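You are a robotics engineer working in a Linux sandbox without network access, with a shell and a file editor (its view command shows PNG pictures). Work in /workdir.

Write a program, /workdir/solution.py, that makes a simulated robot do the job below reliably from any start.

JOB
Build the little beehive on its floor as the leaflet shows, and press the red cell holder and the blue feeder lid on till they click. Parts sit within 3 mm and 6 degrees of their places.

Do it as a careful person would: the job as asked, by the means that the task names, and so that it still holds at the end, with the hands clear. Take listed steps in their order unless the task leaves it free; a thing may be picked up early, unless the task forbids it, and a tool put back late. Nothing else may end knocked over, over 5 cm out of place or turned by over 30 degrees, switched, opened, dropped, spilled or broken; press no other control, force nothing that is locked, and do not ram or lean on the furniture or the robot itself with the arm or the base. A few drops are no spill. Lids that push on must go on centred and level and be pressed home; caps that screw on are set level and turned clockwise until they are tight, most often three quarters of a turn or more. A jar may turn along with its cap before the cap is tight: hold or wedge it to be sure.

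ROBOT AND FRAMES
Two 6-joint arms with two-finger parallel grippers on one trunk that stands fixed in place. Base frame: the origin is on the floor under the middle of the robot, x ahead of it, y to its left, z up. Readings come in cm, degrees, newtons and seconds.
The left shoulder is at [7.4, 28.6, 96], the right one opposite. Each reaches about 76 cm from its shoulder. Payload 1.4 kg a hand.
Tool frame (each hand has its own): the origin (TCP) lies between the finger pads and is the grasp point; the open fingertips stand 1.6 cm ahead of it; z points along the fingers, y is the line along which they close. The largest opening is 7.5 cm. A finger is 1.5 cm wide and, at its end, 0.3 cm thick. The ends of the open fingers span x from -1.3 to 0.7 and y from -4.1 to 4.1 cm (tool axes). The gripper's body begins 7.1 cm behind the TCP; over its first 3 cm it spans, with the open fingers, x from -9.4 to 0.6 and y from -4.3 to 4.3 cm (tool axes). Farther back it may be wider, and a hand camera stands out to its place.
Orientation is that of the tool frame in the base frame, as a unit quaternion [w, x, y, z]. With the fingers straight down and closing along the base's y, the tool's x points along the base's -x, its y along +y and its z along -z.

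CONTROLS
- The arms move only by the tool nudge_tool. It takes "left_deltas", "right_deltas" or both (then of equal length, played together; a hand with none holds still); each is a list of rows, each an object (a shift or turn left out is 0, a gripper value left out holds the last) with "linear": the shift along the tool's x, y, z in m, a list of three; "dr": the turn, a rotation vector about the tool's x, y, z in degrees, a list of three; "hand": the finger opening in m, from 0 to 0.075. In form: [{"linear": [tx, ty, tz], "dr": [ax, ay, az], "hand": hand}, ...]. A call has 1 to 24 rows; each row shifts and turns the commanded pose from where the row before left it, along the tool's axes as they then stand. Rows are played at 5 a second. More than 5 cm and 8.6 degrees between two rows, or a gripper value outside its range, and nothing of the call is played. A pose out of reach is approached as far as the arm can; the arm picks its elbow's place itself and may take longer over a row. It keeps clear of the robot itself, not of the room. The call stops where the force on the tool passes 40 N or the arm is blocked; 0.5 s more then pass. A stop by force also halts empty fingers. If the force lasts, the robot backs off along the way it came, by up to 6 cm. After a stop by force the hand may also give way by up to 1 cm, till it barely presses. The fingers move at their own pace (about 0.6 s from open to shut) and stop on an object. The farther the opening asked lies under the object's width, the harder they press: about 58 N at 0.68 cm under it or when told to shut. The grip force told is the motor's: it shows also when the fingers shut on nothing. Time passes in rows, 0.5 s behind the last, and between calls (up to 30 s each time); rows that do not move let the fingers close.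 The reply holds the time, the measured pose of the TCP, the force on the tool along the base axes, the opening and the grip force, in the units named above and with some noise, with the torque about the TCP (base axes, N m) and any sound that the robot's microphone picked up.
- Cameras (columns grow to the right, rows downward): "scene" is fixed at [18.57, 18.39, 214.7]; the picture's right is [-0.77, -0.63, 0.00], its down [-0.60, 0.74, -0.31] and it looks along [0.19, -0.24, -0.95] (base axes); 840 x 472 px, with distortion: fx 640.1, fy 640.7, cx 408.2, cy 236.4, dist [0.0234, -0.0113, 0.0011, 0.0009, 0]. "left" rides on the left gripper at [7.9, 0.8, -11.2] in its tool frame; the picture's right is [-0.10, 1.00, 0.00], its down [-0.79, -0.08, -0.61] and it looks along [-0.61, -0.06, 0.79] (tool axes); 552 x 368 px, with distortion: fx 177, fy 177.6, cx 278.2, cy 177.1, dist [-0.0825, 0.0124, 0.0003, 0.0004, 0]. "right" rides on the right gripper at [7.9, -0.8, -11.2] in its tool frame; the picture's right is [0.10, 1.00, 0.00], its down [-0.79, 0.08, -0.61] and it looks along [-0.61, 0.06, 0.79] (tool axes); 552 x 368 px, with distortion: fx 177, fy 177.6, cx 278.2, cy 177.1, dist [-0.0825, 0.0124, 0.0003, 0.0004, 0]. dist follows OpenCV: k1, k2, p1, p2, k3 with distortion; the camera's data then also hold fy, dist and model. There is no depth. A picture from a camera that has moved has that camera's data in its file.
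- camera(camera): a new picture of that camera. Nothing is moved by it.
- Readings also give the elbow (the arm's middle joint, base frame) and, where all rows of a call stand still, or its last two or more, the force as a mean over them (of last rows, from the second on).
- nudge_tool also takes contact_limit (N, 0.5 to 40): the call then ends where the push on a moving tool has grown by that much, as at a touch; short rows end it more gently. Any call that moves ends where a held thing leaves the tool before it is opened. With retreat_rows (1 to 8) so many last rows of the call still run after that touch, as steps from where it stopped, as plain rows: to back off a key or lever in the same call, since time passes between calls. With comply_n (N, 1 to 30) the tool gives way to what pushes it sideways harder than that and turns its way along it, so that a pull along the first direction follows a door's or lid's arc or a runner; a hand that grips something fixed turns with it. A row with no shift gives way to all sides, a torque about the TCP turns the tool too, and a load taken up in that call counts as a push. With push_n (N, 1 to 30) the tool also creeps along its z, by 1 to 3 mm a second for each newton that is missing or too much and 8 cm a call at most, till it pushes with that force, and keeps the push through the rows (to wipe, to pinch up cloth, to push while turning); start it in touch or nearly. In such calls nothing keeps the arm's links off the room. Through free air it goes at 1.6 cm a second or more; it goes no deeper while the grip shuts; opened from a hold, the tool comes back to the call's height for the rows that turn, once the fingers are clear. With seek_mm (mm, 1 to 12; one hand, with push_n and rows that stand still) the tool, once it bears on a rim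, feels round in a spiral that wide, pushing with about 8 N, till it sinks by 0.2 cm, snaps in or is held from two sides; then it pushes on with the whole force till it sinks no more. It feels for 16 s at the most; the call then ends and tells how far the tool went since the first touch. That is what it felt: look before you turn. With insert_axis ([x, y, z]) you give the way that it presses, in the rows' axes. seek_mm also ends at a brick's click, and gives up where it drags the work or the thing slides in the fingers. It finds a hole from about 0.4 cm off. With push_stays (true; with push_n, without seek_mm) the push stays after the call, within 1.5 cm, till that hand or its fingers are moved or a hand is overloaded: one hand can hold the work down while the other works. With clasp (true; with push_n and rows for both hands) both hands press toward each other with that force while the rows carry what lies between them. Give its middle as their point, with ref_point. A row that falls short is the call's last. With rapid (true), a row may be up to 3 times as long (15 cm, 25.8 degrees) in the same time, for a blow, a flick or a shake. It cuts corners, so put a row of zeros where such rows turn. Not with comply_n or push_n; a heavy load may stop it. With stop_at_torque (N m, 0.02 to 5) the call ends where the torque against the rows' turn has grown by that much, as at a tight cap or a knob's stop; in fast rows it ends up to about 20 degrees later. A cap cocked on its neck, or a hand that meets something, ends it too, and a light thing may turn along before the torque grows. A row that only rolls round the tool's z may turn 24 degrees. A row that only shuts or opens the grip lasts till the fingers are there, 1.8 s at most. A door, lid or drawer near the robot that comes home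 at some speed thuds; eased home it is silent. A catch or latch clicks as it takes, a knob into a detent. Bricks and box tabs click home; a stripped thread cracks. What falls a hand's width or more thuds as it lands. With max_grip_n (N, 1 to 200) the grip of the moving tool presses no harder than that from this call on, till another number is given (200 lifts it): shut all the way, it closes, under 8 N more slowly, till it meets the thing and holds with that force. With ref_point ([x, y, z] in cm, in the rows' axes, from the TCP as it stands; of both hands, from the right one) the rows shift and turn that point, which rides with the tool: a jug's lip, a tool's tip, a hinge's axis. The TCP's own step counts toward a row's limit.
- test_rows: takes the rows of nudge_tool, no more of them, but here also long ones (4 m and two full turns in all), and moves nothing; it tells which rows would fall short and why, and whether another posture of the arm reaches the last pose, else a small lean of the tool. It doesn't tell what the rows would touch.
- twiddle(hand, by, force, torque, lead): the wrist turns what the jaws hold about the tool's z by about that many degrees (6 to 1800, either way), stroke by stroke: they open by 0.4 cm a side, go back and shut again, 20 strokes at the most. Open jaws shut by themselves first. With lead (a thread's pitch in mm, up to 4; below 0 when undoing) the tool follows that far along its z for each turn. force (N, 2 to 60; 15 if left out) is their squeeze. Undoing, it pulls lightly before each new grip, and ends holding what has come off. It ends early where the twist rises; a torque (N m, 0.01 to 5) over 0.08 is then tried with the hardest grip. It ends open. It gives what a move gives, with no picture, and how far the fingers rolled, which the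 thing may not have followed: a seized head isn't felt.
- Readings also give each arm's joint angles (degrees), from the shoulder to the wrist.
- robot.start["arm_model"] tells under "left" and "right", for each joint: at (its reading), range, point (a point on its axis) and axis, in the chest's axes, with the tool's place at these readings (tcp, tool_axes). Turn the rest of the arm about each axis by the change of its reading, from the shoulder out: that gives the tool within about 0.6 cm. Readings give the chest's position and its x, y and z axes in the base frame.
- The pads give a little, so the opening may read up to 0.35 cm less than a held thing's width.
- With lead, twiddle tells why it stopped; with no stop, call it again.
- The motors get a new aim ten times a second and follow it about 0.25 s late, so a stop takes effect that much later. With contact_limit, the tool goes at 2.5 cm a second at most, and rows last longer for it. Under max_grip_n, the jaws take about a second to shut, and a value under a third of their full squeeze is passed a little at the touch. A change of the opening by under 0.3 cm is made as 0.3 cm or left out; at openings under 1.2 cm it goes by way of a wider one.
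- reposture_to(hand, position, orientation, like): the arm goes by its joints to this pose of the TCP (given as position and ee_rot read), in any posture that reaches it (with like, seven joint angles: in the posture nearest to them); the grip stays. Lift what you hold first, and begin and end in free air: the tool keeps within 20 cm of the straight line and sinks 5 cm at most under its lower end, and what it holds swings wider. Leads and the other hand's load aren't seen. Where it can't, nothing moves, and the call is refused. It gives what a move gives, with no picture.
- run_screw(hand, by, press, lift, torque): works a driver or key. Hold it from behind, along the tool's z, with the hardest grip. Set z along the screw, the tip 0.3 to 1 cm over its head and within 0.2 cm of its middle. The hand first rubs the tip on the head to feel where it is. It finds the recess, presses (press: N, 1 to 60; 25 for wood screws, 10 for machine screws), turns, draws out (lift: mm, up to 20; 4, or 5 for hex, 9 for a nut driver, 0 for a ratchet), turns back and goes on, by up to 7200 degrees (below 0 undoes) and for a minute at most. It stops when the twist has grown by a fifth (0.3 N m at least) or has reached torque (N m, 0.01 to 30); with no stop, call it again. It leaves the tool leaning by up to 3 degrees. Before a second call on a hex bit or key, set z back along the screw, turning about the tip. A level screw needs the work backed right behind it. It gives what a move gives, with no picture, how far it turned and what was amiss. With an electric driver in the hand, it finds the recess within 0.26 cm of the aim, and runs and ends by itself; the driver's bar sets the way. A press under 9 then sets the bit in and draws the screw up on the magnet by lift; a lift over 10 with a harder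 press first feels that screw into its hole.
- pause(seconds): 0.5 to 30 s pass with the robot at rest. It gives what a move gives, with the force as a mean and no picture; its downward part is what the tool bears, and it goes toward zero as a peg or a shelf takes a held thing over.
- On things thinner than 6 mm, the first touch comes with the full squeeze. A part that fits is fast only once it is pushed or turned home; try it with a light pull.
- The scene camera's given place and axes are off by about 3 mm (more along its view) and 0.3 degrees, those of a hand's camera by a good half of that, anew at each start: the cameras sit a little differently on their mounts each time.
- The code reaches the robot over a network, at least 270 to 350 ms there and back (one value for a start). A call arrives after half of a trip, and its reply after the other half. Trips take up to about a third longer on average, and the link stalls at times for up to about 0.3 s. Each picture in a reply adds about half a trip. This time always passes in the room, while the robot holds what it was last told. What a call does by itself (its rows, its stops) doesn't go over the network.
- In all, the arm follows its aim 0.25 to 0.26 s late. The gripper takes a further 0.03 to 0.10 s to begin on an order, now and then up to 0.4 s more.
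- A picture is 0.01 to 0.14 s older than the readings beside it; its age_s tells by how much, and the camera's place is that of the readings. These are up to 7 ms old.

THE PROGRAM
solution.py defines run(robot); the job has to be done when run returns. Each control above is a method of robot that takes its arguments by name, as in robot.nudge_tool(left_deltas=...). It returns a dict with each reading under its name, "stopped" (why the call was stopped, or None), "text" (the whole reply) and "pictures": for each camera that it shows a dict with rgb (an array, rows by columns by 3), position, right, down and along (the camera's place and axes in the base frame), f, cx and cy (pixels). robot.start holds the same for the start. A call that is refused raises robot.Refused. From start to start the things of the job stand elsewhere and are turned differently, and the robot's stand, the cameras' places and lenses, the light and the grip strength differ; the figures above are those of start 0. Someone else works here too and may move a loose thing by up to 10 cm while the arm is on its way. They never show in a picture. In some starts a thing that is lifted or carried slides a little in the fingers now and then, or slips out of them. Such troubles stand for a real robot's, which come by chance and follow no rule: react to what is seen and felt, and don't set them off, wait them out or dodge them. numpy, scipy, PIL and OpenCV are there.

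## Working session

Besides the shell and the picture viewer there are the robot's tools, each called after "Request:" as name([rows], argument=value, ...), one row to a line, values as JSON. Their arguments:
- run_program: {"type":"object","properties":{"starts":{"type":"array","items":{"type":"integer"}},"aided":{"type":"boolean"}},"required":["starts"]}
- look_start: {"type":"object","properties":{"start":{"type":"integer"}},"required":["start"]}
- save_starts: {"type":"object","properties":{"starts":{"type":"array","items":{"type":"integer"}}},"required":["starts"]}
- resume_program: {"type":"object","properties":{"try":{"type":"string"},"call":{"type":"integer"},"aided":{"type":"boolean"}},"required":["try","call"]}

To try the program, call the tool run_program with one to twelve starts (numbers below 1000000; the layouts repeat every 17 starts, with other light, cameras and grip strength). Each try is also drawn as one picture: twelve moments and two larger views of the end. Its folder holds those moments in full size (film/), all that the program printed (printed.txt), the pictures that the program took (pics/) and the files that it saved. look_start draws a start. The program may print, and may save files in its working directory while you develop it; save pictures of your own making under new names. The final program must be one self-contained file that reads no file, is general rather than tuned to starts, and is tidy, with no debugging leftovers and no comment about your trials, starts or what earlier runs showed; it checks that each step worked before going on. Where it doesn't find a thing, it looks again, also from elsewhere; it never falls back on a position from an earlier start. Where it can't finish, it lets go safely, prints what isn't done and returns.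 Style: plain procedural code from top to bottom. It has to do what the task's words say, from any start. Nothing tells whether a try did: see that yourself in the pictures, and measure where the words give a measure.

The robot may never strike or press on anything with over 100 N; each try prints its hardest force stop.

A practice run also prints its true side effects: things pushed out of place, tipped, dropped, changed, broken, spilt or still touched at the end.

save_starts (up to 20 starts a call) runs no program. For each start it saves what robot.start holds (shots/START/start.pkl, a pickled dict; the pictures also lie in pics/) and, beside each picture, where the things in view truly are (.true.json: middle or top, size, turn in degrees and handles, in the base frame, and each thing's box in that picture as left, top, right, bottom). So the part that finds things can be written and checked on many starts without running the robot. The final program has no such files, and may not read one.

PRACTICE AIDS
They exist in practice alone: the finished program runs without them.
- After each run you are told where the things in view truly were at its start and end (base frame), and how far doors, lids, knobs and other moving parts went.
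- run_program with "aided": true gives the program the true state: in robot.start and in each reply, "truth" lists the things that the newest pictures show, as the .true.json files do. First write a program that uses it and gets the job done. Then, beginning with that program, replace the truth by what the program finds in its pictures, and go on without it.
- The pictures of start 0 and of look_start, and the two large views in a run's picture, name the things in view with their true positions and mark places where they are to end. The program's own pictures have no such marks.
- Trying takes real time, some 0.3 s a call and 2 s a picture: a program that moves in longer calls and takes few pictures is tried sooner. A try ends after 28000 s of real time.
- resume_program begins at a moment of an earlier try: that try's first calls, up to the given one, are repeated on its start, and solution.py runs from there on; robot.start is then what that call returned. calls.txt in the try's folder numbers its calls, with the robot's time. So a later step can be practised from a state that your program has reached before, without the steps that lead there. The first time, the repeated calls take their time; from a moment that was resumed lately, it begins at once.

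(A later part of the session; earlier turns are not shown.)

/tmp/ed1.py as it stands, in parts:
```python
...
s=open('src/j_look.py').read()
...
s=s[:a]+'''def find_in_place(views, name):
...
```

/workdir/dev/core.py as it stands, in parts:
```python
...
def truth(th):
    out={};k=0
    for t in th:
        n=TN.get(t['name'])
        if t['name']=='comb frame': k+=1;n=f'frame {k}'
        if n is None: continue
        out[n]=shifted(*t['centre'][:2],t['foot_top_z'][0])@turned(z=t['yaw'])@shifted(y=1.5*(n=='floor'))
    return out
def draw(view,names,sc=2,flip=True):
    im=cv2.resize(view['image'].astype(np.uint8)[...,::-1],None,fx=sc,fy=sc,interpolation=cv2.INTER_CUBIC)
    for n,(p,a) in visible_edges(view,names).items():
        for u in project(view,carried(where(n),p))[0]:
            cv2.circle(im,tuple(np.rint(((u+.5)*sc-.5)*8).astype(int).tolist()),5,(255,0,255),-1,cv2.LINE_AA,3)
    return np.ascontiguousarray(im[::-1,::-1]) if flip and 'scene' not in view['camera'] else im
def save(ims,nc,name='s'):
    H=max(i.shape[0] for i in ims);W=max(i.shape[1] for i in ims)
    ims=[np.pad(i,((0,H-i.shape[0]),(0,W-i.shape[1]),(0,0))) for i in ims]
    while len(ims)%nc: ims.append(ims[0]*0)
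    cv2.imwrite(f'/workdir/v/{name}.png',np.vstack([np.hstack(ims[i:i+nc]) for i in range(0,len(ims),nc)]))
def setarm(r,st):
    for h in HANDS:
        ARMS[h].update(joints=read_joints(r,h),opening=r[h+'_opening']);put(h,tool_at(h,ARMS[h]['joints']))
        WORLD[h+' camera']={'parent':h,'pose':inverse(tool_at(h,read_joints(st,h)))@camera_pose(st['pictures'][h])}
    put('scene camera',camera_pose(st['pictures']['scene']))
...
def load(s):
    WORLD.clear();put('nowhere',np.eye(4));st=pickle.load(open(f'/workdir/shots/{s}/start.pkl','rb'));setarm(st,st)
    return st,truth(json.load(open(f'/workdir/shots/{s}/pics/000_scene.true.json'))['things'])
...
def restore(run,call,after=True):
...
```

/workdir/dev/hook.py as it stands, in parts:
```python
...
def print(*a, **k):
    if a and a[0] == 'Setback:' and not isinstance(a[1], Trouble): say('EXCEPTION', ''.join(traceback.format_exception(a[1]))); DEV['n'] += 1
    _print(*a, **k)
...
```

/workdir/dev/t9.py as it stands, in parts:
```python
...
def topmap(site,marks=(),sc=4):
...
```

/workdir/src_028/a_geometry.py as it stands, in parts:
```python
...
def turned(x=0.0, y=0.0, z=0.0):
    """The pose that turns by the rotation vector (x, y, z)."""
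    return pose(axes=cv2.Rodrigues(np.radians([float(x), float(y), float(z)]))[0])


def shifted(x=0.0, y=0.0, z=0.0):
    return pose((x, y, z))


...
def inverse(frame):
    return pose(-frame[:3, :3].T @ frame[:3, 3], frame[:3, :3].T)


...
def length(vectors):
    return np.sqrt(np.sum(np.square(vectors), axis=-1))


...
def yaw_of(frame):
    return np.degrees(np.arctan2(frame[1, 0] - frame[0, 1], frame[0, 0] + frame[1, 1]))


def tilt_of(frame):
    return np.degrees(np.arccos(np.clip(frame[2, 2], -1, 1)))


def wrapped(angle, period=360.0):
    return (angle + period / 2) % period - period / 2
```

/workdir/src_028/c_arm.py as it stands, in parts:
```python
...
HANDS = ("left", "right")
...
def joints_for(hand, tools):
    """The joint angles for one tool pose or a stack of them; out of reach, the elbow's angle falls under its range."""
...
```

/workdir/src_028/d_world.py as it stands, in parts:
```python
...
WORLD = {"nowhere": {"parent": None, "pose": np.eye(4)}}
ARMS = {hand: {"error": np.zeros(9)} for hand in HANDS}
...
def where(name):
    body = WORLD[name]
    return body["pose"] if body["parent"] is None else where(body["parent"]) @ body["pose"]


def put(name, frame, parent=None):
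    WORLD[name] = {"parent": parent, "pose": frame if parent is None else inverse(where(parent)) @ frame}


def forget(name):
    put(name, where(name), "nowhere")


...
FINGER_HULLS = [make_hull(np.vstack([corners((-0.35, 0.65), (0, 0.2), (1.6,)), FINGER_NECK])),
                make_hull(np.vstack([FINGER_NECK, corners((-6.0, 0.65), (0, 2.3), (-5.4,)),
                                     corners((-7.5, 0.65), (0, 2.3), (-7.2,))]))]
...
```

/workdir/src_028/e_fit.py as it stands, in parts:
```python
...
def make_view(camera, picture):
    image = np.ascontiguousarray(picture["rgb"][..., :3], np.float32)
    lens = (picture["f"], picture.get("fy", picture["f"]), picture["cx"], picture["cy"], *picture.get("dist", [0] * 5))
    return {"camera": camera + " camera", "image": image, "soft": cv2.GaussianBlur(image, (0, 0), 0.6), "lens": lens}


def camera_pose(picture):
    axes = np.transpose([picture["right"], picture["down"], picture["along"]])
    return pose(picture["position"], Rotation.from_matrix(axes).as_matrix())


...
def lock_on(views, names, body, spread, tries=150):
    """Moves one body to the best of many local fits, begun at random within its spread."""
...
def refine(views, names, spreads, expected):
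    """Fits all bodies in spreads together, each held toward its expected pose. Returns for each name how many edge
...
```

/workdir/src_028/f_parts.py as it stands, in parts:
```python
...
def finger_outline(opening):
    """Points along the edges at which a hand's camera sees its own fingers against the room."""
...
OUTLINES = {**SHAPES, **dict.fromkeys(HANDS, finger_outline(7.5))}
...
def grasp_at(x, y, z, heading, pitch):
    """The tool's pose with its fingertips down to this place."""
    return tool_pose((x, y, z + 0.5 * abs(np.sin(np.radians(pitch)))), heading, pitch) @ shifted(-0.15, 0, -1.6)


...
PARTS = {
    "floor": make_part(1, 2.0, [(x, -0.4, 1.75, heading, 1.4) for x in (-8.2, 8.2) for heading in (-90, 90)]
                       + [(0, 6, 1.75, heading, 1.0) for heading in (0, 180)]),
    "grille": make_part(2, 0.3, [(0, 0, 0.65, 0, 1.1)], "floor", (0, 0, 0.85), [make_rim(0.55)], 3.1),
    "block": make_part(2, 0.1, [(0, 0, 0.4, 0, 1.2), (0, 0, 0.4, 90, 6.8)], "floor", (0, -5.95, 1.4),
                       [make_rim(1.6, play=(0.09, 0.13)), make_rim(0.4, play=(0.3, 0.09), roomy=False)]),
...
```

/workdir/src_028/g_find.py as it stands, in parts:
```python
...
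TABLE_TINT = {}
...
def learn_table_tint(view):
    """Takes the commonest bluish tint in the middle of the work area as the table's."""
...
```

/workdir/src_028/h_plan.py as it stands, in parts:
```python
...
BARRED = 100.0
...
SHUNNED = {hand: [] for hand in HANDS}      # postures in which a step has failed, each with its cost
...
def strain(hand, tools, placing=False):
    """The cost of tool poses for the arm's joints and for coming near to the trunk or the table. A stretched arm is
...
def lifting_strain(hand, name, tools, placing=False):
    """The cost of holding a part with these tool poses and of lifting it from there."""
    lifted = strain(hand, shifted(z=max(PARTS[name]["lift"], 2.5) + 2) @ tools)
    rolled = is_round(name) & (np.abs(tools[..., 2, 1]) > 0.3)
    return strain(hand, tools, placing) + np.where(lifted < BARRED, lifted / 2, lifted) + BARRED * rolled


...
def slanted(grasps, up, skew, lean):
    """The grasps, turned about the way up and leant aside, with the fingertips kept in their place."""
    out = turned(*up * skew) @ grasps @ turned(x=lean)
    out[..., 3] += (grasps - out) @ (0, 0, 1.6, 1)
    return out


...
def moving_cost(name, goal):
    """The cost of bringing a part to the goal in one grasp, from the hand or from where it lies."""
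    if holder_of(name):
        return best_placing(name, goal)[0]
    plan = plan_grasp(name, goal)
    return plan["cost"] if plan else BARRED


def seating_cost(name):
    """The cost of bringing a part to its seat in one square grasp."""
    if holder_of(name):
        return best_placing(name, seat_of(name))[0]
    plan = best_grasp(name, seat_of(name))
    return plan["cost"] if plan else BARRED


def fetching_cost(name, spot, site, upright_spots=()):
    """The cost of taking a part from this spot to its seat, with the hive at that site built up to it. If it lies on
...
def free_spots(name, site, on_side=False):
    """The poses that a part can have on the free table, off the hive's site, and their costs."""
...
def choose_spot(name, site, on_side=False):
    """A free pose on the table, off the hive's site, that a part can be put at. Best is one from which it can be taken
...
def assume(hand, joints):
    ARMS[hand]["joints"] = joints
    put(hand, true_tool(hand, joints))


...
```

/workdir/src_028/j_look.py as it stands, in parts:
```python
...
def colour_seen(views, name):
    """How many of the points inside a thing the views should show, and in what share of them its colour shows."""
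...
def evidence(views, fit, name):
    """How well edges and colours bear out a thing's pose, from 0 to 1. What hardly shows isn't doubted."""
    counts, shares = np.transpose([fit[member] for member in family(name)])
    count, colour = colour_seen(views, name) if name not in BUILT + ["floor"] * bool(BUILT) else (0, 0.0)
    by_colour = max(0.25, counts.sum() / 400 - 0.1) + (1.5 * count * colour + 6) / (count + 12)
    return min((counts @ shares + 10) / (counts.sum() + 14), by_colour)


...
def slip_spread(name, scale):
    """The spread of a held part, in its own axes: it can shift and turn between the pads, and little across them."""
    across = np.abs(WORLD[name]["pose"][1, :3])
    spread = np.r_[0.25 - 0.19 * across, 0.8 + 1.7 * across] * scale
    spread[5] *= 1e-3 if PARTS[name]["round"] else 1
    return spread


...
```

```bash
cd /workdir && cat dev/core.py | head -60; cat dev/t9.py | head -30; sed -n 140,200p src/f_parts.py; grep -n "^def tool_pose" -A8 src/*.py; grep -n "ARM_FOOT =\|JOINT_LOW =\|JOINT_HIGH =" -A1 src/*.py
```

```text
import sys,glob,pickle,json,time
sys.path.insert(0,'/workdir/dev')
for f in sorted(glob.glob('/workdir/src/*.py')): exec(compile(open(f).read(),f,'exec'))
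np.set_printoptions(precision=2,suppress=True,linewidth=170)
TN={'hive floor':'floor','floor grille':'grille','entrance block':'block','brood box':'box','dummy board':'dummy','crown board':'crown','feeder dish':'dish','feeder cup':'cup','hive roof':'roof','queen cell holder':'holder','feeder lid':'lid','frame stand':'stand'}
def truth(th):
    out={};k=0
    for t in th:
        n=TN.get(t['name'])
        if t['name']=='comb frame': k+=1;n=f'frame {k}'
        if n is None: continue
        out[n]=shifted(*t['centre'][:2],t['foot_top_z'][0])@turned(z=t['yaw'])@shifted(y=1.5*(n=='floor'))
    return out
def draw(view,names,sc=2,flip=True):
    im=cv2.resize(view['image'].astype(np.uint8)[...,::-1],None,fx=sc,fy=sc,interpolation=cv2.INTER_CUBIC)
    for n,(p,a) in visible_edges(view,names).items():
        for u in project(view,carried(where(n),p))[0]:
            cv2.circle(im,tuple(np.rint(((u+.5)*sc-.5)*8).astype(int).tolist()),5,(255,0,255),-1,cv2.LINE_AA,3)
    return np.ascontiguousarray(im[::-1,::-1]) if flip and 'scene' not in view['camera'] else im
def save(ims,nc,name='s'):
    H=max(i.shape[0] for i in ims);W=max(i.shape[1] for i in ims)
    ims=[np.pad(i,((0,H-i.shape[0]),(0,W-i.shape[1]),(0,0))) for i in ims]
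    while len(ims)%nc: ims.append(ims[0]*0)
    cv2.imwrite(f'/workdir/v/{name}.png',np.vstack([np.hstack(ims[i:i+nc]) for i in range(0,len(ims),nc)]))
def setarm(r,st):
    for h in HANDS:
        ARMS[h].update(joints=read_joints(r,h),opening=r[h+'_opening']);put(h,tool_at(h,ARMS[h]['joints']))
        WORLD[h+' camera']={'parent':h,'pose':inverse(tool_at(h,read_joints(st,h)))@camera_pose(st['pictures'][h])}
    put('scene camera',camera_pose(st['pictures']['scene']))
def plot(series,title='',W=300,H=220):
    im=np.full((H,W,3),255,np.uint8);lo=min(np.min(s) for s in series);hi=max(np.max(s) for s in series)+1e-6;n=max(len(s) for s in series)
    for s,c in zip(series,[(0,0,0),(0,0,255),(255,0,0),(0,160,0),(200,0,200),(0,140,255)]):
        P=np.c_[10+np.arange(len(s))*(W-20)/max(1,n-1),H-10-(np.array(s)-lo)/(hi-lo)*(H-35)].astype(np.int32)
        cv2.polylines(im,[P],False,c,1,cv2.LINE_AA)
        for p in P: cv2.circle(im,tuple(p.tolist()),1,c,-1)
    cv2.putText(im,f'{title} {lo:.2f}..{hi:.2f}',(5,15),0,.45,(0,0,0),1);cv2.rectangle(im,(0,0),(W-1,H-1),(128,128,128));return im
def load(s):
    WORLD.clear();put('nowhere',np.eye(4));st=pickle.load(open(f'/workdir/shots/{s}/start.pkl','rb'));setarm(st,st)
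    return st,truth(json.load(open(f'/workdir/shots/{s}/pics/000_scene.true.json'))['things'])
import copy
_LOGS={}
def getlog(run):
    if run not in _LOGS: _LOGS[run]=pickle.load(open(f'/workdir/runs/{run}/log.pkl','rb'))
    return _LOGS[run]
def looks(run): return [e for e in getlog(run) if e[0]=='look']
def restore(run,call,after=True):
    e=next(e for e in looks(run) if e[1]>=call);W,A=copy.deepcopy(e[4 if after else 3])[:2]
    WORLD.clear();WORLD.update(W)
    if len(e[3])>2: TABLE_TINT.update(e[4][2]);BUILT[:]=e[4][3]
    for g in getlog(run):
        if g[0]=='ground' and g[1]<=e[1]+3:
            GROUND.update(g[2])
    if 'outline' in GROUND and 'seen' in GROUND:
        now=dict(WORLD);g=next(g for g in getlog(run) if g[0]=='ground');WORLD.update(g[3][0]);GROUND['ours']=known_cells(others_than('leaflet'));WORLD.update(now)
    for h in HANDS: ARMS[h].clear();ARMS[h].update(A[h])
    V=[]
    for c,cam,meta in e[2]:
        f=picfile(run,c);assert cam in f;V.append(make_view(cam,{**meta,'rgb':cv2.imread(f)[...,::-1]}))
    return V,e
def crop(view,point,half=60,sc=5,names=None):
import core
from core import *
def state(run):
    L=getlog(run);g=next(g for g in L if g[0]=='ground');W,A=copy.deepcopy(g[3])[:2]
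    WORLD.clear();WORLD.update(W);GROUND.update(copy.deepcopy(g[2]));BUILT[:]=[]
    for h in HANDS: ARMS[h].clear();ARMS[h].update(A[h]);SHUNNED[h].clear()
def topmap(site,marks=(),sc=4):
    known=known_cells(things())|GROUND['ours']
    im=np.where(known.reshape(90,-1,1),(220,200,180),np.where((off_table(CELLS)>-1.5).reshape(90,-1,1),(255,255,255),(60,60,60))).astype(np.uint8)
    im=cv2.resize(im,None,fx=sc,fy=sc,interpolation=cv2.INTER_NEAREST)
    def poly(n,F,c):
        P=carried(F,SHAPES[n]['points'])[:,:2];P=P[ConvexHull(P).vertices];cv2.polylines(im,[((P-CELLS[0,:2]+.5)[:,::-1]*sc).astype(np.int32)],True,c,1)
    for n in things(): poly(n,where(n),(0,0,0))
    poly('roof',site,(0,0,255))
    for n,F in marks: poly(n,F,(255,0,255))
    return np.ascontiguousarray(im[::-1,::-1][40:,30:-30])
if __name__=='__main__':
  ims=[]
  for run in sys.argv[1:]:
    state(run);site,way=choose_site();marks=[];out=[]
    for n in way:
        sp=choose_spot(n,site);marks.append((n,sp));out.append(f"{n}({sp[0,3]:.0f},{sp[1,3]:.0f}) r{min(length((sp[:3,3]-ARM_FOOT[h])[:2]) for h in HANDS):.0f} t{table_cost(spread_over(sp[None],footprint(n,.3)),14)[0]:.1f}")
        put(n,sp)
    print(run,site[:2,3],*out);ims.append(topmap(site,marks))
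  save(ims,3)

def seat_in_hive(name):
    part = PARTS[name]
    return part["seat"] if part["carrier"] is None else seat_in_hive(part["carrier"]) @ part["seat"]


def seat_of(name):
    return where(PARTS[name]["carrier"]) @ PARTS[name]["seat"]
src/c_arm.py:72:def tool_pose(place, heading=0.0, pitch=0.0, roll=0.0):
src/c_arm.py-73-    """The tool with its fingers down, then pitched toward the heading and rolled about the fingers."""
src/c_arm.py-74-    return shifted(*place) @ turned(z=heading) @ turned(y=180 - pitch) @ turned(z=roll)
src/c_arm.py:7:ARM_FOOT = {"left": np.array([6.0, 30.0, 96.0]), "right": np.array([6.0, -30.0, 96.0])}
src/c_arm.py-8-LINKS = np.array([[0, 0, 0], [2, 0, 0], [0, 0, 26.4], [-6, 0, 24.5], [0, 0, 7.4], [0, 0, 0], [4.4, 0, 16.63]])
--
src/c_arm.py:10:JOINT_LOW = np.array([-140.0, -88.0, 14.0, -88.0, -88.0, -118.0])
src/c_arm.py:11:JOINT_HIGH = np.array([140.0, 118.0, 175.0, 88.0, 88.0, 118.0])
src/c_arm.py-12-
```

```bash
cd /workdir/dev && export OMP_NUM_THREADS=1 OPENBLAS_NUM_THREADS=1 && cat > t10.py <<'E'
from core import *
from t9 import topmap
ims=[]
for run,call in (('026_start49',838),('026_start42',822)):
    V,e=restore(run,call,False)
    for h in HANDS: SHUNNED[h].clear()
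    site=where('floor')
    print(run,where('roof')[:3,3],yaw_of(where('roof')),'seating',seating_cost('roof'), 'leaflet', where('leaflet')[:3,3], yaw_of(where('leaflet')))
    spots,costs=free_spots('roof',site);print(len(spots),costs.min() if len(spots) else None)
    t=time.time();sp=choose_spot('roof',site);print('spot',None if sp is None else (sp[:3,3],yaw_of(sp),moving_cost('roof',sp),fetching_cost('roof',sp,site)),time.time()-t)
    part=PARTS['roof'];square=part['turns'][:,None]@part['grasps']
    for skew in range(-45,46,15):
        row=[]
        for lean in (0,-7,7,-14,14,-21,21):
            g=slanted(square,where('roof')[2,:3],skew,lean)
            c=np.array([lifting_strain(h,'roof',where('roof')@g) for h in HANDS]).min(axis=(0,1))
            p=np.tile(np.arange(-30,61,7.5),2);ok=c<BARRED
            row.append(f'{lean}:'+(f'{p[ok][np.abs(p[ok]).argmin()]:.0f}' if ok.any() else '-'))
        print(skew,*row)
    ims.append(topmap(site,[] if sp is None else [('roof',sp)]))
save(ims,2)
E
python t10.py
```

```text
026_start49 [67.2  14.16 74.  ] 91.04768801935914 seating 100.0 leaflet [82.87 -6.23 74.  ] -92.7376507910031
680 0.6449705362319946
spot (array([56., 18., 74.]), np.float64(0.0), np.float64(11.278793692537192), np.float64(2.941172818811222)) 2.415428876876831
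-45 0:- -7:- 7:52 -14:- 14:45 -21:- 21:30
-30 0:- -7:- 7:- -14:- 14:60 -21:-30 21:38
-15 0:- -7:- 7:- -14:- 14:- -21:- 21:-
0 0:- -7:- 7:- -14:- 14:- -21:45 21:-22
15 0:- -7:60 7:- -14:45 14:- -21:30 21:-
30 0:52 -7:45 7:60 -14:38 14:- -21:30 21:-
45 0:45 -7:45 7:52 -14:38 14:52 -21:38 21:60
026_start42 [66.8  24.15 74.  ] 84.15308114530016 seating 100.0 leaflet [ 81.76 -16.91  74.  ] -90.59357013522668
845 0.06200519331430776
spot (array([56., 22., 74.]), np.float64(0.0), np.float64(15.827163153706532), np.float64(2.792558034108381)) 2.452421188354492
-45 0:52 -7:60 7:45 -14:- 14:38 -21:- 21:30
-30 0:- -7:- 7:52 -14:- 14:45 -21:- 21:30
-15 0:- -7:- 7:- -14:- 14:60 -21:-22 21:38
0 0:- -7:- 7:- -14:- 14:- -21:- 21:-
15 0:- -7:- 7:- -14:- 14:- -21:38 21:-22
30 0:- -7:52 7:- -14:45 14:- -21:30 21:-
45 0:52 -7:45 7:60 -14:38 14:- -21:30 21:-
```

View /workdir/v/s.png

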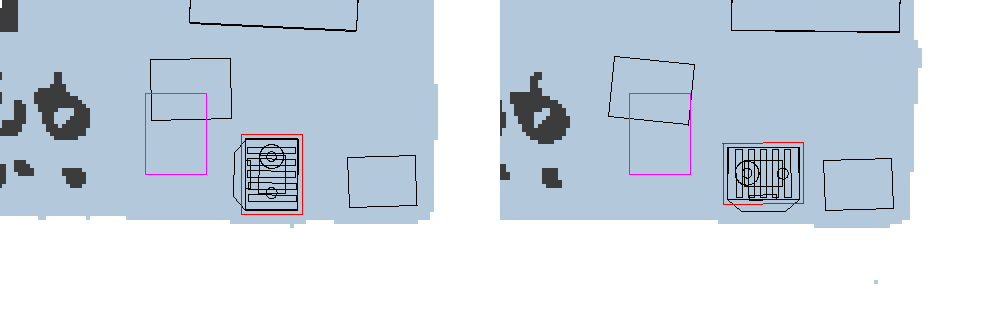

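```bash
cd /workdir && python - <<'E'
from PIL import Image, ImageDraw
import glob,os,json
fs=sorted(glob.glob('runs/028_start202/pics/*_right.png'),key=lambda f:int(os.path.basename(f).split('_')[0]))
fs=[f for f in fs if int(os.path.basename(f).split('_')[0])>=1075]
print([os.path.basename(f).split('_')[0] for f in fs])
want=[f for f in fs if os.path.basename(f).split('_')[0] in ('1097','1120','1145','1171','1188','1191','1217','1242','1267','1276','1283','1293')]
W,H=414,276
out=Image.new('RGB',(W*3,H*4))
for i,f in enumerate(want):
    im=Image.open(f).resize((W,H)).rotate(180)
    j=json.load(open(f[:-4]+'.json'))
    ImageDraw.Draw(im).text((4,4),os.path.basename(f).split('_')[0]+' '+str([round(v) for v in j['position']]),fill='yellow')
    out.paste(im,(i%3*W,i//3*H))
out.save('v/s.png')
import numpy as np
for n in (1063,1070,1075,1082,1096,1119,1144,1170,1187,1216,1241,1266):
    j=json.load(open(f'runs/028_start202/pics/{n}_left.json'));print(n,np.round(j['position'],1),'cam elevation',round(np.degrees(np.arcsin(j['along'][2]))), 'tool pitch', round(90+np.degrees(np.arcsin(j['along'][2]))-37.6))
E
```

```text
['1090', '1097', '1113', '1120', '1138', '1145', '1164', '1171', '1181', '1188', '1191', '1209', '1217', '1235', '1242', '1248', '1255', '1261', '1267', '1273', '1276', '1283', '1293', '1300', '1307', '1314']
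1063 [63.4 27.9 85.7] cam elevation 7 tool pitch 60
1070 [63.3 27.5 82.5] cam elevation 7 tool pitch 60
1075 [63.5 27.4 84.2] cam elevation 9 tool pitch 61
1082 [40.9 17.8 88.3] cam elevation 9 tool pitch 61
1096 [32.6 -6.3 95.1] cam elevation 37 tool pitch 89
1119 [32.1 -6.7 97.5] cam elevation 35 tool pitch 87
1144 [30.2 -6.2 96.2] cam elevation 23 tool pitch 76
1170 [29.8 -7.4 94.3] cam elevation 25 tool pitch 78
1187 [29.4 -8.6 96.1] cam elevation 26 tool pitch 78
1216 [31.7 -7.3 98.6] cam elevation 30 tool pitch 83
1241 [ 31.1  -9.6 100.2] cam elevation 35 tool pitch 88
1266 [ 31.8 -10.9  97.7] cam elevation 38 tool pitch 90
```

View /workdir/v/s.png

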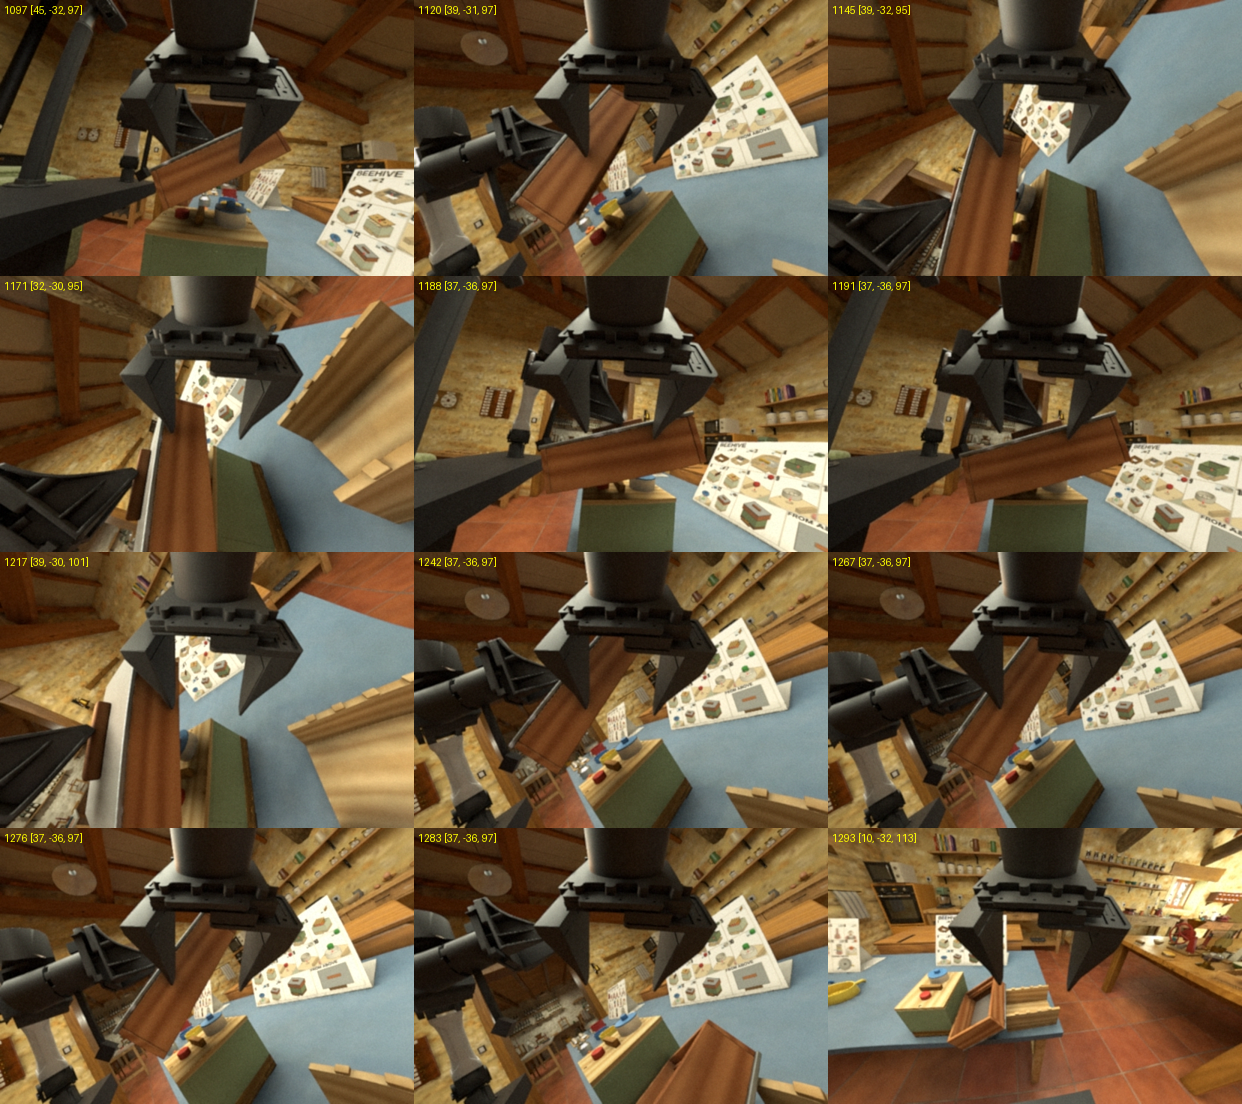

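```bash
cd /workdir && for r in runs/02[3-7]_start*; do echo -n "${r#runs/}: "; awk '/=== build_in lid/{f=1} f' $r/trace.txt | grep "plan roof (\|TROUBLE\|swing roof [^0]\|=== pick\|=== set_down" | awk '/plan roof/{p=$5" p"$8" s"$11; next} /=== pick/{printf "pick[%s] ",p; next} /set_down/{printf "DOWN "; next} /swing/{printf "swing%s ",$5; next} {printf "T:%s_%s_%s ",$5,$6,$7}' | tr -d "(',)" | cut -c1-150; echo; done | grep -v '^$' | grep pick; cat src/e_fit.py | grep -n "^def " -A2 | grep -v "^--" | cut -c1-170 | head -70
```

```text
025_start17: pick[left p45 s0] 
025_start24: pick[left p45 s0] 
025_start26: pick[left p38 s0] 
025_start30: pick[left p38 s0] T:roof_doesnt_sit pick[right p30 s0] 
025_start31: pick[left p22 s0] 
025_start37: pick[left p30 s0] 
025_start49: T:fingers_missed_the T:fingers_missed_the swing5 T:roof_has_swung T:roof_doesnt_sit pick[right p30 s0] 
026_start31: pick[left p22 s0] 
026_start33: pick[left p38 s0] 
026_start36: pick[left p45 s15] 
026_start38: pick[left p52 s0] T:left_arm_was pick[left p45 s0] 
026_start42: T:fingers_missed_the T:fingers_missed_the T:fingers_missed_the T:fingers_missed_the pick[left p52 s30] 
026_start43: pick[left p38 s0] 
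026_start49: T:fingers_missed_the pick[left p52 s30] 
027_start22: pick[left p30 s0] 
027_start36: pick[left p60 s0] 
027_start44: pick[left p30 s0] 
027_start46: pick[left p45 s0] 
027_start48: pick[left p30 s0] 
027_start50: pick[left p45 s0] 
027_start51: pick[left p52 s0] 
027_start52: pick[left p52 s0] 
027_start54: pick[left p30 s0] 
027_start58: pick[left p45 s0] 
9:def make_view(camera, picture):
10-    image = np.ascontiguousarray(picture["rgb"][..., :3], np.float32)
11-    lens = (picture["f"], picture.get("fy", picture["f"]), picture["cx"], picture["cy"], *picture.get("dist", [0] * 5))
15:def camera_pose(picture):
16-    axes = np.transpose([picture["right"], picture["down"], picture["along"]])
17-    return pose(picture["position"], Rotation.from_matrix(axes).as_matrix())
20:def project(view, points):
21-    """The pixels of points in the base frame, and whether they lie in the picture."""
22-    fx, fy, cx, cy, k1, k2, p1, p2, k3 = view["lens"]
35:def colours_at(image, pixels):
36-    """The picture's values at rows of pixels."""
37-    return cv2.remap(image, pixels.astype(np.float32), None, cv2.INTER_CUBIC, borderMode=cv2.BORDER_REPLICATE)
40:def visible_edges(view, names):
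41-    """The points on these bodies' edges that the view should show, each in its body's own frame."""
42-    eye = where(view["camera"])[:3, 3]
59:def measure_edges(view, edges, reach):
60-    """For each edge point: how its pixel moves across the edge, and the picture's edges within reach of it."""
61-    world = np.vstack([carried(where(name), points) for name, (points, _) in edges.items()])
81:def edge_rates(found, name):
82-    """How far each edge point moves across its edge, in pixels, for each unit of a step of this body."""
83-    frame = where(name)
90:def nearest_edges(offset, quality, expected, gate):
91-    """For expected offsets, with any number of leading axes: the likeliest edge's offset and its weight."""
92-    weight = quality / (1 + ((offset - expected[..., None]) / gate) ** 2) ** 2
97:def lock_on(views, names, body, spread, tries=150):
98-    """Moves one body to the best of many local fits, begun at random within its spread."""
99-    edges = [(view, visible_edges(view, names)) for view in views]
124:def refine(views, names, spreads, expected):
125-    """Fits all bodies in spreads together, each held toward its expected pose. Returns for each name how many edge
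126-    points should show and what share of them does."""
```

Request:
save_starts(starts=[202])

```text
shots/202: start.pkl, pics/000_scene.true.json, pics/000_right.true.json, pics/000_left.true.json
```

```bash
cd /workdir && sed -n 36,160p src/e_fit.py; grep -n "def joints_to_read" -B2 -A12 src/c_arm.py; grep -n "def true_tool" -A8 src/*.py | cut -c1-150; grep -n "def picfile" -A6 dev/core.py; sed -n '/^def crop/,/^def picfile/p' dev/core.py | head -12
```

```text
    """The picture's values at rows of pixels."""
    return cv2.remap(image, pixels.astype(np.float32), None, cv2.INTER_CUBIC, borderMode=cv2.BORDER_REPLICATE)


def visible_edges(view, names):
    """The points on these bodies' edges that the view should show, each in its body's own frame."""
    eye = where(view["camera"])[:3, 3]
    edges = {}
    for name in names:
        frame = where(name)
        points, along = outline_of(OUTLINES[name], into(frame, eye))
        world = carried(frame, points)
        pixels, inside = project(view, world)
        run = length(project(view, world + along @ frame[:3, :3].T * 0.25)[0] - pixels)
        keep = np.flatnonzero(inside & (np.cumsum(np.minimum(run / 2, 1)) % 1 < run / 2))
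        if name in SHAPES:
            keep = keep[~things_hide(view["camera"], world[keep], things())]
            keep = keep[~robot_hides(view["camera"], world[keep])]
        if len(keep):
            edges[name] = points[keep], along[keep]
    return edges


def measure_edges(view, edges, reach):
    """For each edge point: how its pixel moves across the edge, and the picture's edges within reach of it."""
    world = np.vstack([carried(where(name), points) for name, (points, _) in edges.items()])
    along = np.vstack([along @ where(name)[:3, :3].T for name, (_, along) in edges.items()])
    pixels = project(view, world)[0]
    motion = np.stack([project(view, world + 0.01 * axis)[0] - pixels for axis in np.eye(3)], axis=-1) / 0.01
    tangent = unit(np.einsum("nij,nj->ni", motion, along))
    normal = tangent[:, ::-1] * (1, -1)
    offsets = np.arange(-reach - 1, reach + 1.1, PROFILE_STEP)
    across = pixels[:, None] + offsets[:, None] * normal[:, None]
    profile = sum(colours_at(view["soft"], across + shift * tangent[:, None]) for shift in (-1.2, 0, 1.2)) / 3
    slope = length(profile[:, 2:] - profile[:, :-2]) / (2 * PROFILE_STEP)
    before, middle, after = slope[:, :-2], slope[:, 1:-1], slope[:, 2:]
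    contrast = middle / (length(profile[:, 2:-2]) + 50)
    quality = np.where((middle > before) & (middle >= after) & (contrast > 0.015), contrast / (contrast + 0.06), 0)
    exact = offsets[2:-2] + PROFILE_STEP * (after - before) / np.maximum(4 * middle - 2 * before - 2 * after, 1e-6)
    best = np.argsort(-quality, axis=1)[:, :max(3, int(reach * 0.6))]
    return {"camera": view["camera"], "world": world, "push": np.einsum("ni,nij->nj", normal, motion),
            "owner": np.concatenate([[name] * len(points) for name, (points, _) in edges.items()]),
            "offset": np.take_along_axis(exact, best, 1), "quality": np.take_along_axis(quality, best, 1)}


def edge_rates(found, name):
    """How far each edge point moves across its edge, in pixels, for each unit of a step of this body."""
    frame = where(name)
    moved = [owner for owner in set(found["owner"]) if name in lineage(owner)]
    sign = np.isin(found["owner"], moved).astype(float) - (name in lineage(found["camera"]))
    push = found["push"] @ frame[:3, :3] * sign[:, None]
    return np.c_[push, np.radians(np.cross(into(frame, found["world"]), push))]


def nearest_edges(offset, quality, expected, gate):
    """For expected offsets, with any number of leading axes: the likeliest edge's offset and its weight."""
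    weight = quality / (1 + ((offset - expected[..., None]) / gate) ** 2) ** 2
    best = weight.argmax(axis=-1)[..., None]
    return np.take_along_axis(offset + 0 * weight, best, -1)[..., 0], np.take_along_axis(weight, best, -1)[..., 0]


def lock_on(views, names, body, spread, tries=150):
    """Moves one body to the best of many local fits, begun at random within its spread."""
    edges = [(view, visible_edges(view, names)) for view in views]
    edges = [(view, seen) for view, seen in edges if seen]
    rates = [edge_rates(measure_edges(view, seen, 2), body) * spread for view, seen in edges]
    if not edges or np.count_nonzero(length(np.vstack(rates))) < 12:
        return
    rates = np.vstack(rates)
    used = RANDOM.permutation(np.flatnonzero(length(rates)))[:400]
    reach = int(np.clip(2.5 * np.percentile(length(rates[used]), 80) + 3, 5, 30))
    found = [measure_edges(view, seen, reach) for view, seen in edges]
    offset, quality = (np.vstack([part[key] for part in found])[used] for key in ("offset", "quality"))
    rates = rates[used]
    grid = np.arange(-reach - 6, reach + 6.1, 0.25)
    squares = (rates[:, :, None] * rates[:, None]).reshape(-1, 36)
    steps = RANDOM.normal(size=(tries, 6)) * np.linspace(0, 1.4, tries)[:, None] ** 0.5
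    for gate in (4.0, 2.5, 1.5):
        targets, weights = nearest_edges(offset, quality, grid[:, None] + 0 * offset[:, 0], gate)
        for _ in range(4):
            cells = np.clip(np.rint((steps @ rates.T - grid[0]) / 0.25), 0, len(grid) - 1).astype(int)
            target, weight = (np.take_along_axis(table, cells, 0) for table in (targets, weights))
            normal = (weight @ squares).reshape(-1, 6, 6) + np.eye(6) * gate ** 2
            steps = np.linalg.solve(normal, ((weight * target) @ rates)[..., None])[..., 0]
    best = np.argmax(weight.sum(axis=1) - (0.3 + len(used) / 300) * np.sum(steps ** 2, axis=1))
    WORLD[body]["pose"] = WORLD[body]["pose"] @ stepped(steps[best] * spread)


def refine(views, names, spreads, expected):
    """Fits all bodies in spreads together, each held toward its expected pose. Returns for each name how many edge
    points should show and what share of them does."""
    bodies = list(spreads)
    scale = np.concatenate([spreads[body] for body in bodies])
    for gates in ((2.0, 1.5, 1.2), (1.2, 1.0, 1.0, 1.0)):
        edges = [(view, visible_edges(view, names)) for view in views]
        found = [measure_edges(view, seen, 4) for view, seen in edges if seen]
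        if not found:
            return {name: (0, 0.0) for name in names}
        rates = np.vstack([np.hstack([edge_rates(part, body) for body in bodies]) for part in found]) * scale
        offset, quality = (np.vstack([part[key] for part in found]) for key in ("offset", "quality"))
        strayed = np.concatenate([step_between(expected[body], WORLD[body]["pose"]) for body in bodies]) / scale
        step = np.zeros(len(scale))
        for gate in gates:
            target, weight = nearest_edges(offset, quality, rates @ step, gate)
            weighted = rates.T * weight / EDGE_NOISE ** 2
            step = np.linalg.solve(weighted @ rates + np.eye(len(scale)), weighted @ target - strayed)
        for body, change in zip(bodies, (step * scale).reshape(-1, 6)):
            WORLD[body]["pose"] = WORLD[body]["pose"] @ stepped(change)
    owner = np.concatenate([part["owner"] for part in found])
    matched = ((np.abs(offset - (rates @ step)[:, None]) < 0.8) & (quality > 0)).any(axis=1)
    return {name: (np.sum(owner == name), matched[owner == name].sum() / max(1, np.sum(owner == name)))
            for name in names}
src/d_world.py:42:def true_tool(hand, joints):
src/d_world.py-43-    """Where the tool truly is at these readings. An arm's error is six joint angles and a shift."""
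src/d_world.py-44-    error = ARMS[hand]["error"]
src/d_world.py-45-    return shifted(*error[6:]) @ tool_at(hand, joints + error[:6])
src/d_world.py-46-
src/d_world.py-47-
src/d_world.py-48-def joints_to_read(hand, tool):
src/d_world.py-49-    error = ARMS[hand]["error"]
src/d_world.py-50-    return joints_for(hand, shifted(*-error[6:]) @ tool) - error[:6]
68:def picfile(run,c):
69-    if run not in _PF:
70-        calls=[p[0] for e in looks(run) for p in e[2]]+[e[1] for e in getlog(run) if e[0]=='pic']
71-        allc=[int(l.split()[0]) for l in open(f'/workdir/runs/{run}/calls.txt') if l.split()[-1]=='camera' or 'camera' in l]
72-        fs=sorted((f for f in glob.glob(f'/workdir/runs/{run}/pics/*.png') if '/000_' not in f),key=lambda f:int(f.split('/')[-1].split('_')[0]))
73-        _PF[run]=dict(zip(allc[::-1],fs[::-1]))
74-    return _PF[run][c]
def crop(view,point,half=60,sc=5,names=None):
    u=np.rint(project(view,np.array([point],float))[0][0]).astype(int);out=[]
    for ns in ([],) if names is None else ([],names):
        im=np.pad(draw(view,ns,sc,False),((300*sc,)*2,(300*sc,)*2,(0,0)));x,y=(np.clip(u,-150,700)+300)*sc
        im=im[y-half*sc*3//4:y+half*sc*3//4,x-half*sc:x+half*sc];out.append(np.ascontiguousarray(im[::-1,::-1]) if 'scene' not in view['camera'] else im)
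    return out

_PF={}
def picfile(run,c):
```

```bash
cd /workdir/dev && export OMP_NUM_THREADS=1 OPENBLAS_NUM_THREADS=1 && cat > t11.py <<'E'
from core import *
import core
R='/workdir/runs/028_start202/pics/'
def pic(n,c):
    m=json.load(open(f'{R}{n:03d}_{c}.json'));m['rgb']=cv2.imread(f'{R}{n:03d}_{c}.png')[...,::-1];return m
def setup():
    restore('026_start49',838,False)
    st=pickle.load(open('/workdir/shots/202/start.pkl','rb'))
    for h in HANDS: ARMS[h]['error']=np.zeros(9)
    setarm(st,st)
    TABLE_TINT.clear()
    for c in ('scene','left','right'):
        v=make_view(c,st['pictures'][c]);learn_table_tint(v)
        if c!='scene':
            OUTLINES[c]=finger_outline(7.5);refine([v],[c],{v['camera']:np.array([0.15,0.15,0.2,0.17,0.17,0.17])},{v['camera']:WORLD[v['camera']]['pose']})
    put('floor',shifted(46,-4.6,74)@turned(z=-179)@shifted(y=1.5));forget('stand');forget('leaflet')
def at(n,h):
    m=pic(n,h);tool=camera_pose(m)@inverse(WORLD[h+' camera']['pose']);assume(h,joints_for(h,tool));return make_view(h,m)
if __name__=='__main__':
  setup();ARMS['left']['opening']=1.95;ims=[]
  for n in (1075,1082,1089):
    v=at(n,'left')
    for x in (0.5,2):
        put('roof',where('left')@inverse(grasp_at(x,0,6.45,0,60)),'left')
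        sp=slip_spread('roof',3)
        for k in range(2):
            lock_on([v],['roof'],'roof',sp);fit=refine([v],['roof'],{'roof':sp},{'roof':WORLD['roof']['pose']})
        g=inverse(WORLD['roof']['pose']);print(n,x,'fit',fit,f"e{evidence([v],fit,'roof'):.2f}",colour_seen([v],'roof'),g[:3,3],f'pitch {180-tilt_of(g):.0f}')
        if x==2: ims.append(draw(v,['roof'],1))
        now=where('roof');pads=where('left')@shifted(z=0.9);out=[]
        for a in range(-50,51,10):
            put('roof',pads@turned(y=a)@inverse(pads)@now,'left');s1=slip_spread('roof',1)
            lock_on([v],['roof'],'roof',s1,40);fit=refine([v],['roof'],{'roof':s1},{'roof':WORLD['roof']['pose']})
            out.append(f"{a}:n{fit['roof'][0]},{evidence([v],fit,'roof'):.2f}")
        print('   ',*out)
  save(ims,3)
E
python t11.py
```

```text
1075 0.5 fit {'roof': (np.int64(203), np.float64(0.7635467980295566))} e0.76 (104, np.float32(0.4287866)) [ 1.45 -0.03  8.04] pitch 61
    -50:n189,0.25 -40:n199,0.31 -30:n192,0.36 -20:n181,0.39 -10:n177,0.39 0:n206,0.77 10:n84,0.50 20:n113,0.39 30:n136,0.14 40:n141,0.17 50:n148,0.15
1075 2 fit {'roof': (np.int64(263), np.float64(0.688212927756654))} e0.69 (115, np.float32(0.4416519)) [-0.75  0.09  8.05] pitch 61
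    -50:n253,0.25 -40:n233,0.28 -30:n236,0.31 -20:n290,0.26 -10:n277,0.59 0:n269,0.70 10:n160,0.44 20:n169,0.41 30:n345,0.30 40:n250,0.18 50:n177,0.19
1082 0.5 fit {'roof': (np.int64(177), np.float64(0.423728813559322))} e0.45 (118, np.float32(0.64137256)) [-0.73  0.2   7.32] pitch 64
    -50:n242,0.30 -40:n218,0.35 -30:n275,0.25 -20:n278,0.57 -10:n276,0.46 0:n171,0.48 10:n170,0.48 20:n204,0.46 30:n255,0.47 40:n262,0.33 50:n211,0.26
1082 2 fit {'roof': (np.int64(435), np.float64(0.47586206896551725))} e0.48 (113, np.float32(0.66018355)) [ 0.09 -0.03  7.85] pitch 63
    -50:n189,0.34 -40:n188,0.34 -30:n213,0.35 -20:n275,0.31 -10:n245,0.58 0:n424,0.50 10:n147,0.48 20:n155,0.41 30:n298,0.46 40:n161,0.22 50:n161,0.25
1089 0.5 fit {'roof': (np.int64(253), np.float64(0.7984189723320159))} e0.79 (109, np.float32(0.6480093)) [-0.38 -0.01  8.71] pitch 59
    -50:n201,0.32 -40:n204,0.25 -30:n232,0.18 -20:n236,0.22 -10:n275,0.30 0:n255,0.79 10:n159,0.41 20:n154,0.48 30:n161,0.47 40:n234,0.27 50:n130,0.17
1089 2 fit {'roof': (np.int64(150), np.float64(0.38))} e0.41 (114, np.float32(0.644257)) [-0.2   0.04  7.92] pitch 66
    -50:n182,0.28 -40:n220,0.24 -30:n205,0.29 -20:n282,0.28 -10:n253,0.79 0:n156,0.41 10:n155,0.48 20:n177,0.40 30:n318,0.41 40:n182,0.19 50:n145,0.24
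```

View /workdir/v/s.png

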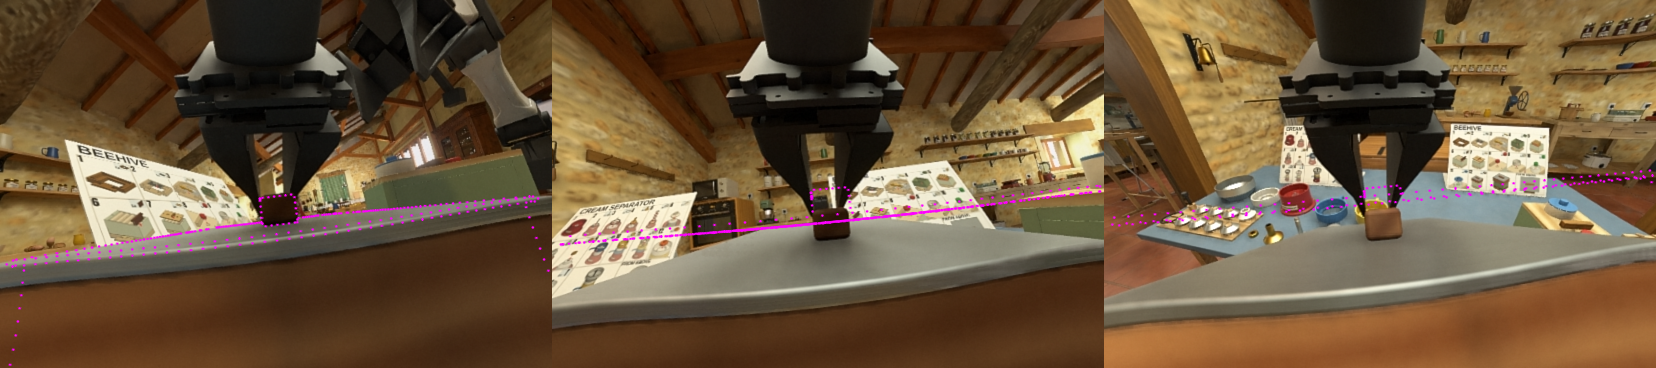

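```bash
cd /workdir/dev && export OMP_NUM_THREADS=1 OPENBLAS_NUM_THREADS=1 && cat > t12.py <<'E'
from core import *
import glob
restore('026_start49',838,False);ARMS['left']['error']=np.zeros(9)
P=np.arange(0,61,7.5)
def least(tools):
    c=lifting_strain('left','grille',tools).min(axis=0) if False else np.maximum(strain('left',tools),strain('left',shifted(z=3)@tools)).min(axis=0)
    ok=c<BARRED;return f'{P[ok][0]:3.0f}' if ok.any() else '  -'
print('r   angle of handle to the radius: grasp(lift 7.3)/grasp(lift 3)/hook')
for r in range(54,74,2):
    row=[]
    for a in range(0,91,15):
        F=shifted(6+r,30,74)@turned(z=a);T=PARTS['roof']['turns']
        g=np.array([[F@t@grasp_at(x,0,6.45,0,p) for p in P] for t in T for x in (0.5,)])
        c=lifting_strain('left','roof',g).min(axis=0);ok=c<BARRED
        h=np.array([[F@t@grasp_at(0,1.5+1.0*np.tan(np.radians(p)),6.3,90,p) for p in P] for t in T])
        row.append((f'{P[ok][0]:3.0f}' if ok.any() else '  -')+least(g)+least(h))
    print(r,' |'.join(row))
for s in range(17):
    t=truth(json.load(open(f'/workdir/shots/{s}/pics/000_scene.true.json'))['things'])['roof'];d=t[:2,3]-(6,30)
    print(s,f"r{length(d):.0f} a{abs(wrapped(yaw_of(t)-np.degrees(np.arctan2(d[1],d[0])),180)):.0f}",end='; ')
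print();print(FINGER_HULLS[0]['corners'])
E
python t12.py
```

```text
r   angle of handle to the radius: grasp(lift 7.3)/grasp(lift 3)/hook
54  22 22  - | 22 22 45 | 22 22 30 | 30 22 22 | 30 30 22 |  - 45 22 |  -  - 22
56  30 22  - | 30 22  - | 30 30 38 | 30 30 30 | 45 38 30 |  -  - 30 |  -  - 30
58  30 30  - | 30 30  - | 38 30 52 | 38 38 38 | 52 45 38 |  -  - 30 |  -  - 30
60  38 30  - | 38 38  - | 38 38 60 | 45 45 45 | 60 60 38 |  -  - 38 |  -  - 38
62  38 38  - | 45 38  - | 45 45  - | 52 45 52 |  -  - 45 |  -  - 45 |  -  - 45
64  45 45  - | 45 45  - | 52 45  - | 60 52 60 |  -  - 52 |  -  - 45 |  -  - 45
66  52 45  - | 52 45  - | 52 52  - |  - 60  - |  -  - 60 |  -  - 52 |  -  - 52
68  52 52  - | 52 52  - | 60 60  - |  -  -  - |  -  -  - |  -  - 60 |  -  - 60
70  60 60  - | 60 60  - |  -  -  - |  -  -  - |  -  -  - |  -  -  - |  -  -  -
72   - 60  - |  -  -  - |  -  -  - |  -  -  - |  -  -  - |  -  -  - |  -  -  -
0 r59 a28; 1 r55 a61; 2 r54 a71; 3 r45 a5; 4 r54 a21; 5 r49 a67; 6 r54 a18; 7 r54 a67; 8 r62 a90; 9 r50 a78; 10 r51 a78; 11 r61 a74; 12 r57 a5; 13 r54 a11; 14 r46 a59; 15 r62 a88; 16 r58 a19; 
[[-0.35  0.    1.6 ]
 [-0.35  0.2   1.6 ]
 [ 0.65  0.    1.6 ]
 [ 0.65  0.2   1.6 ]
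 [-2.6   0.   -1.2 ]
 [-2.6   0.58 -1.2 ]
 [ 0.65  0.   -1.2 ]
 [ 0.65  0.58 -1.2 ]]
```

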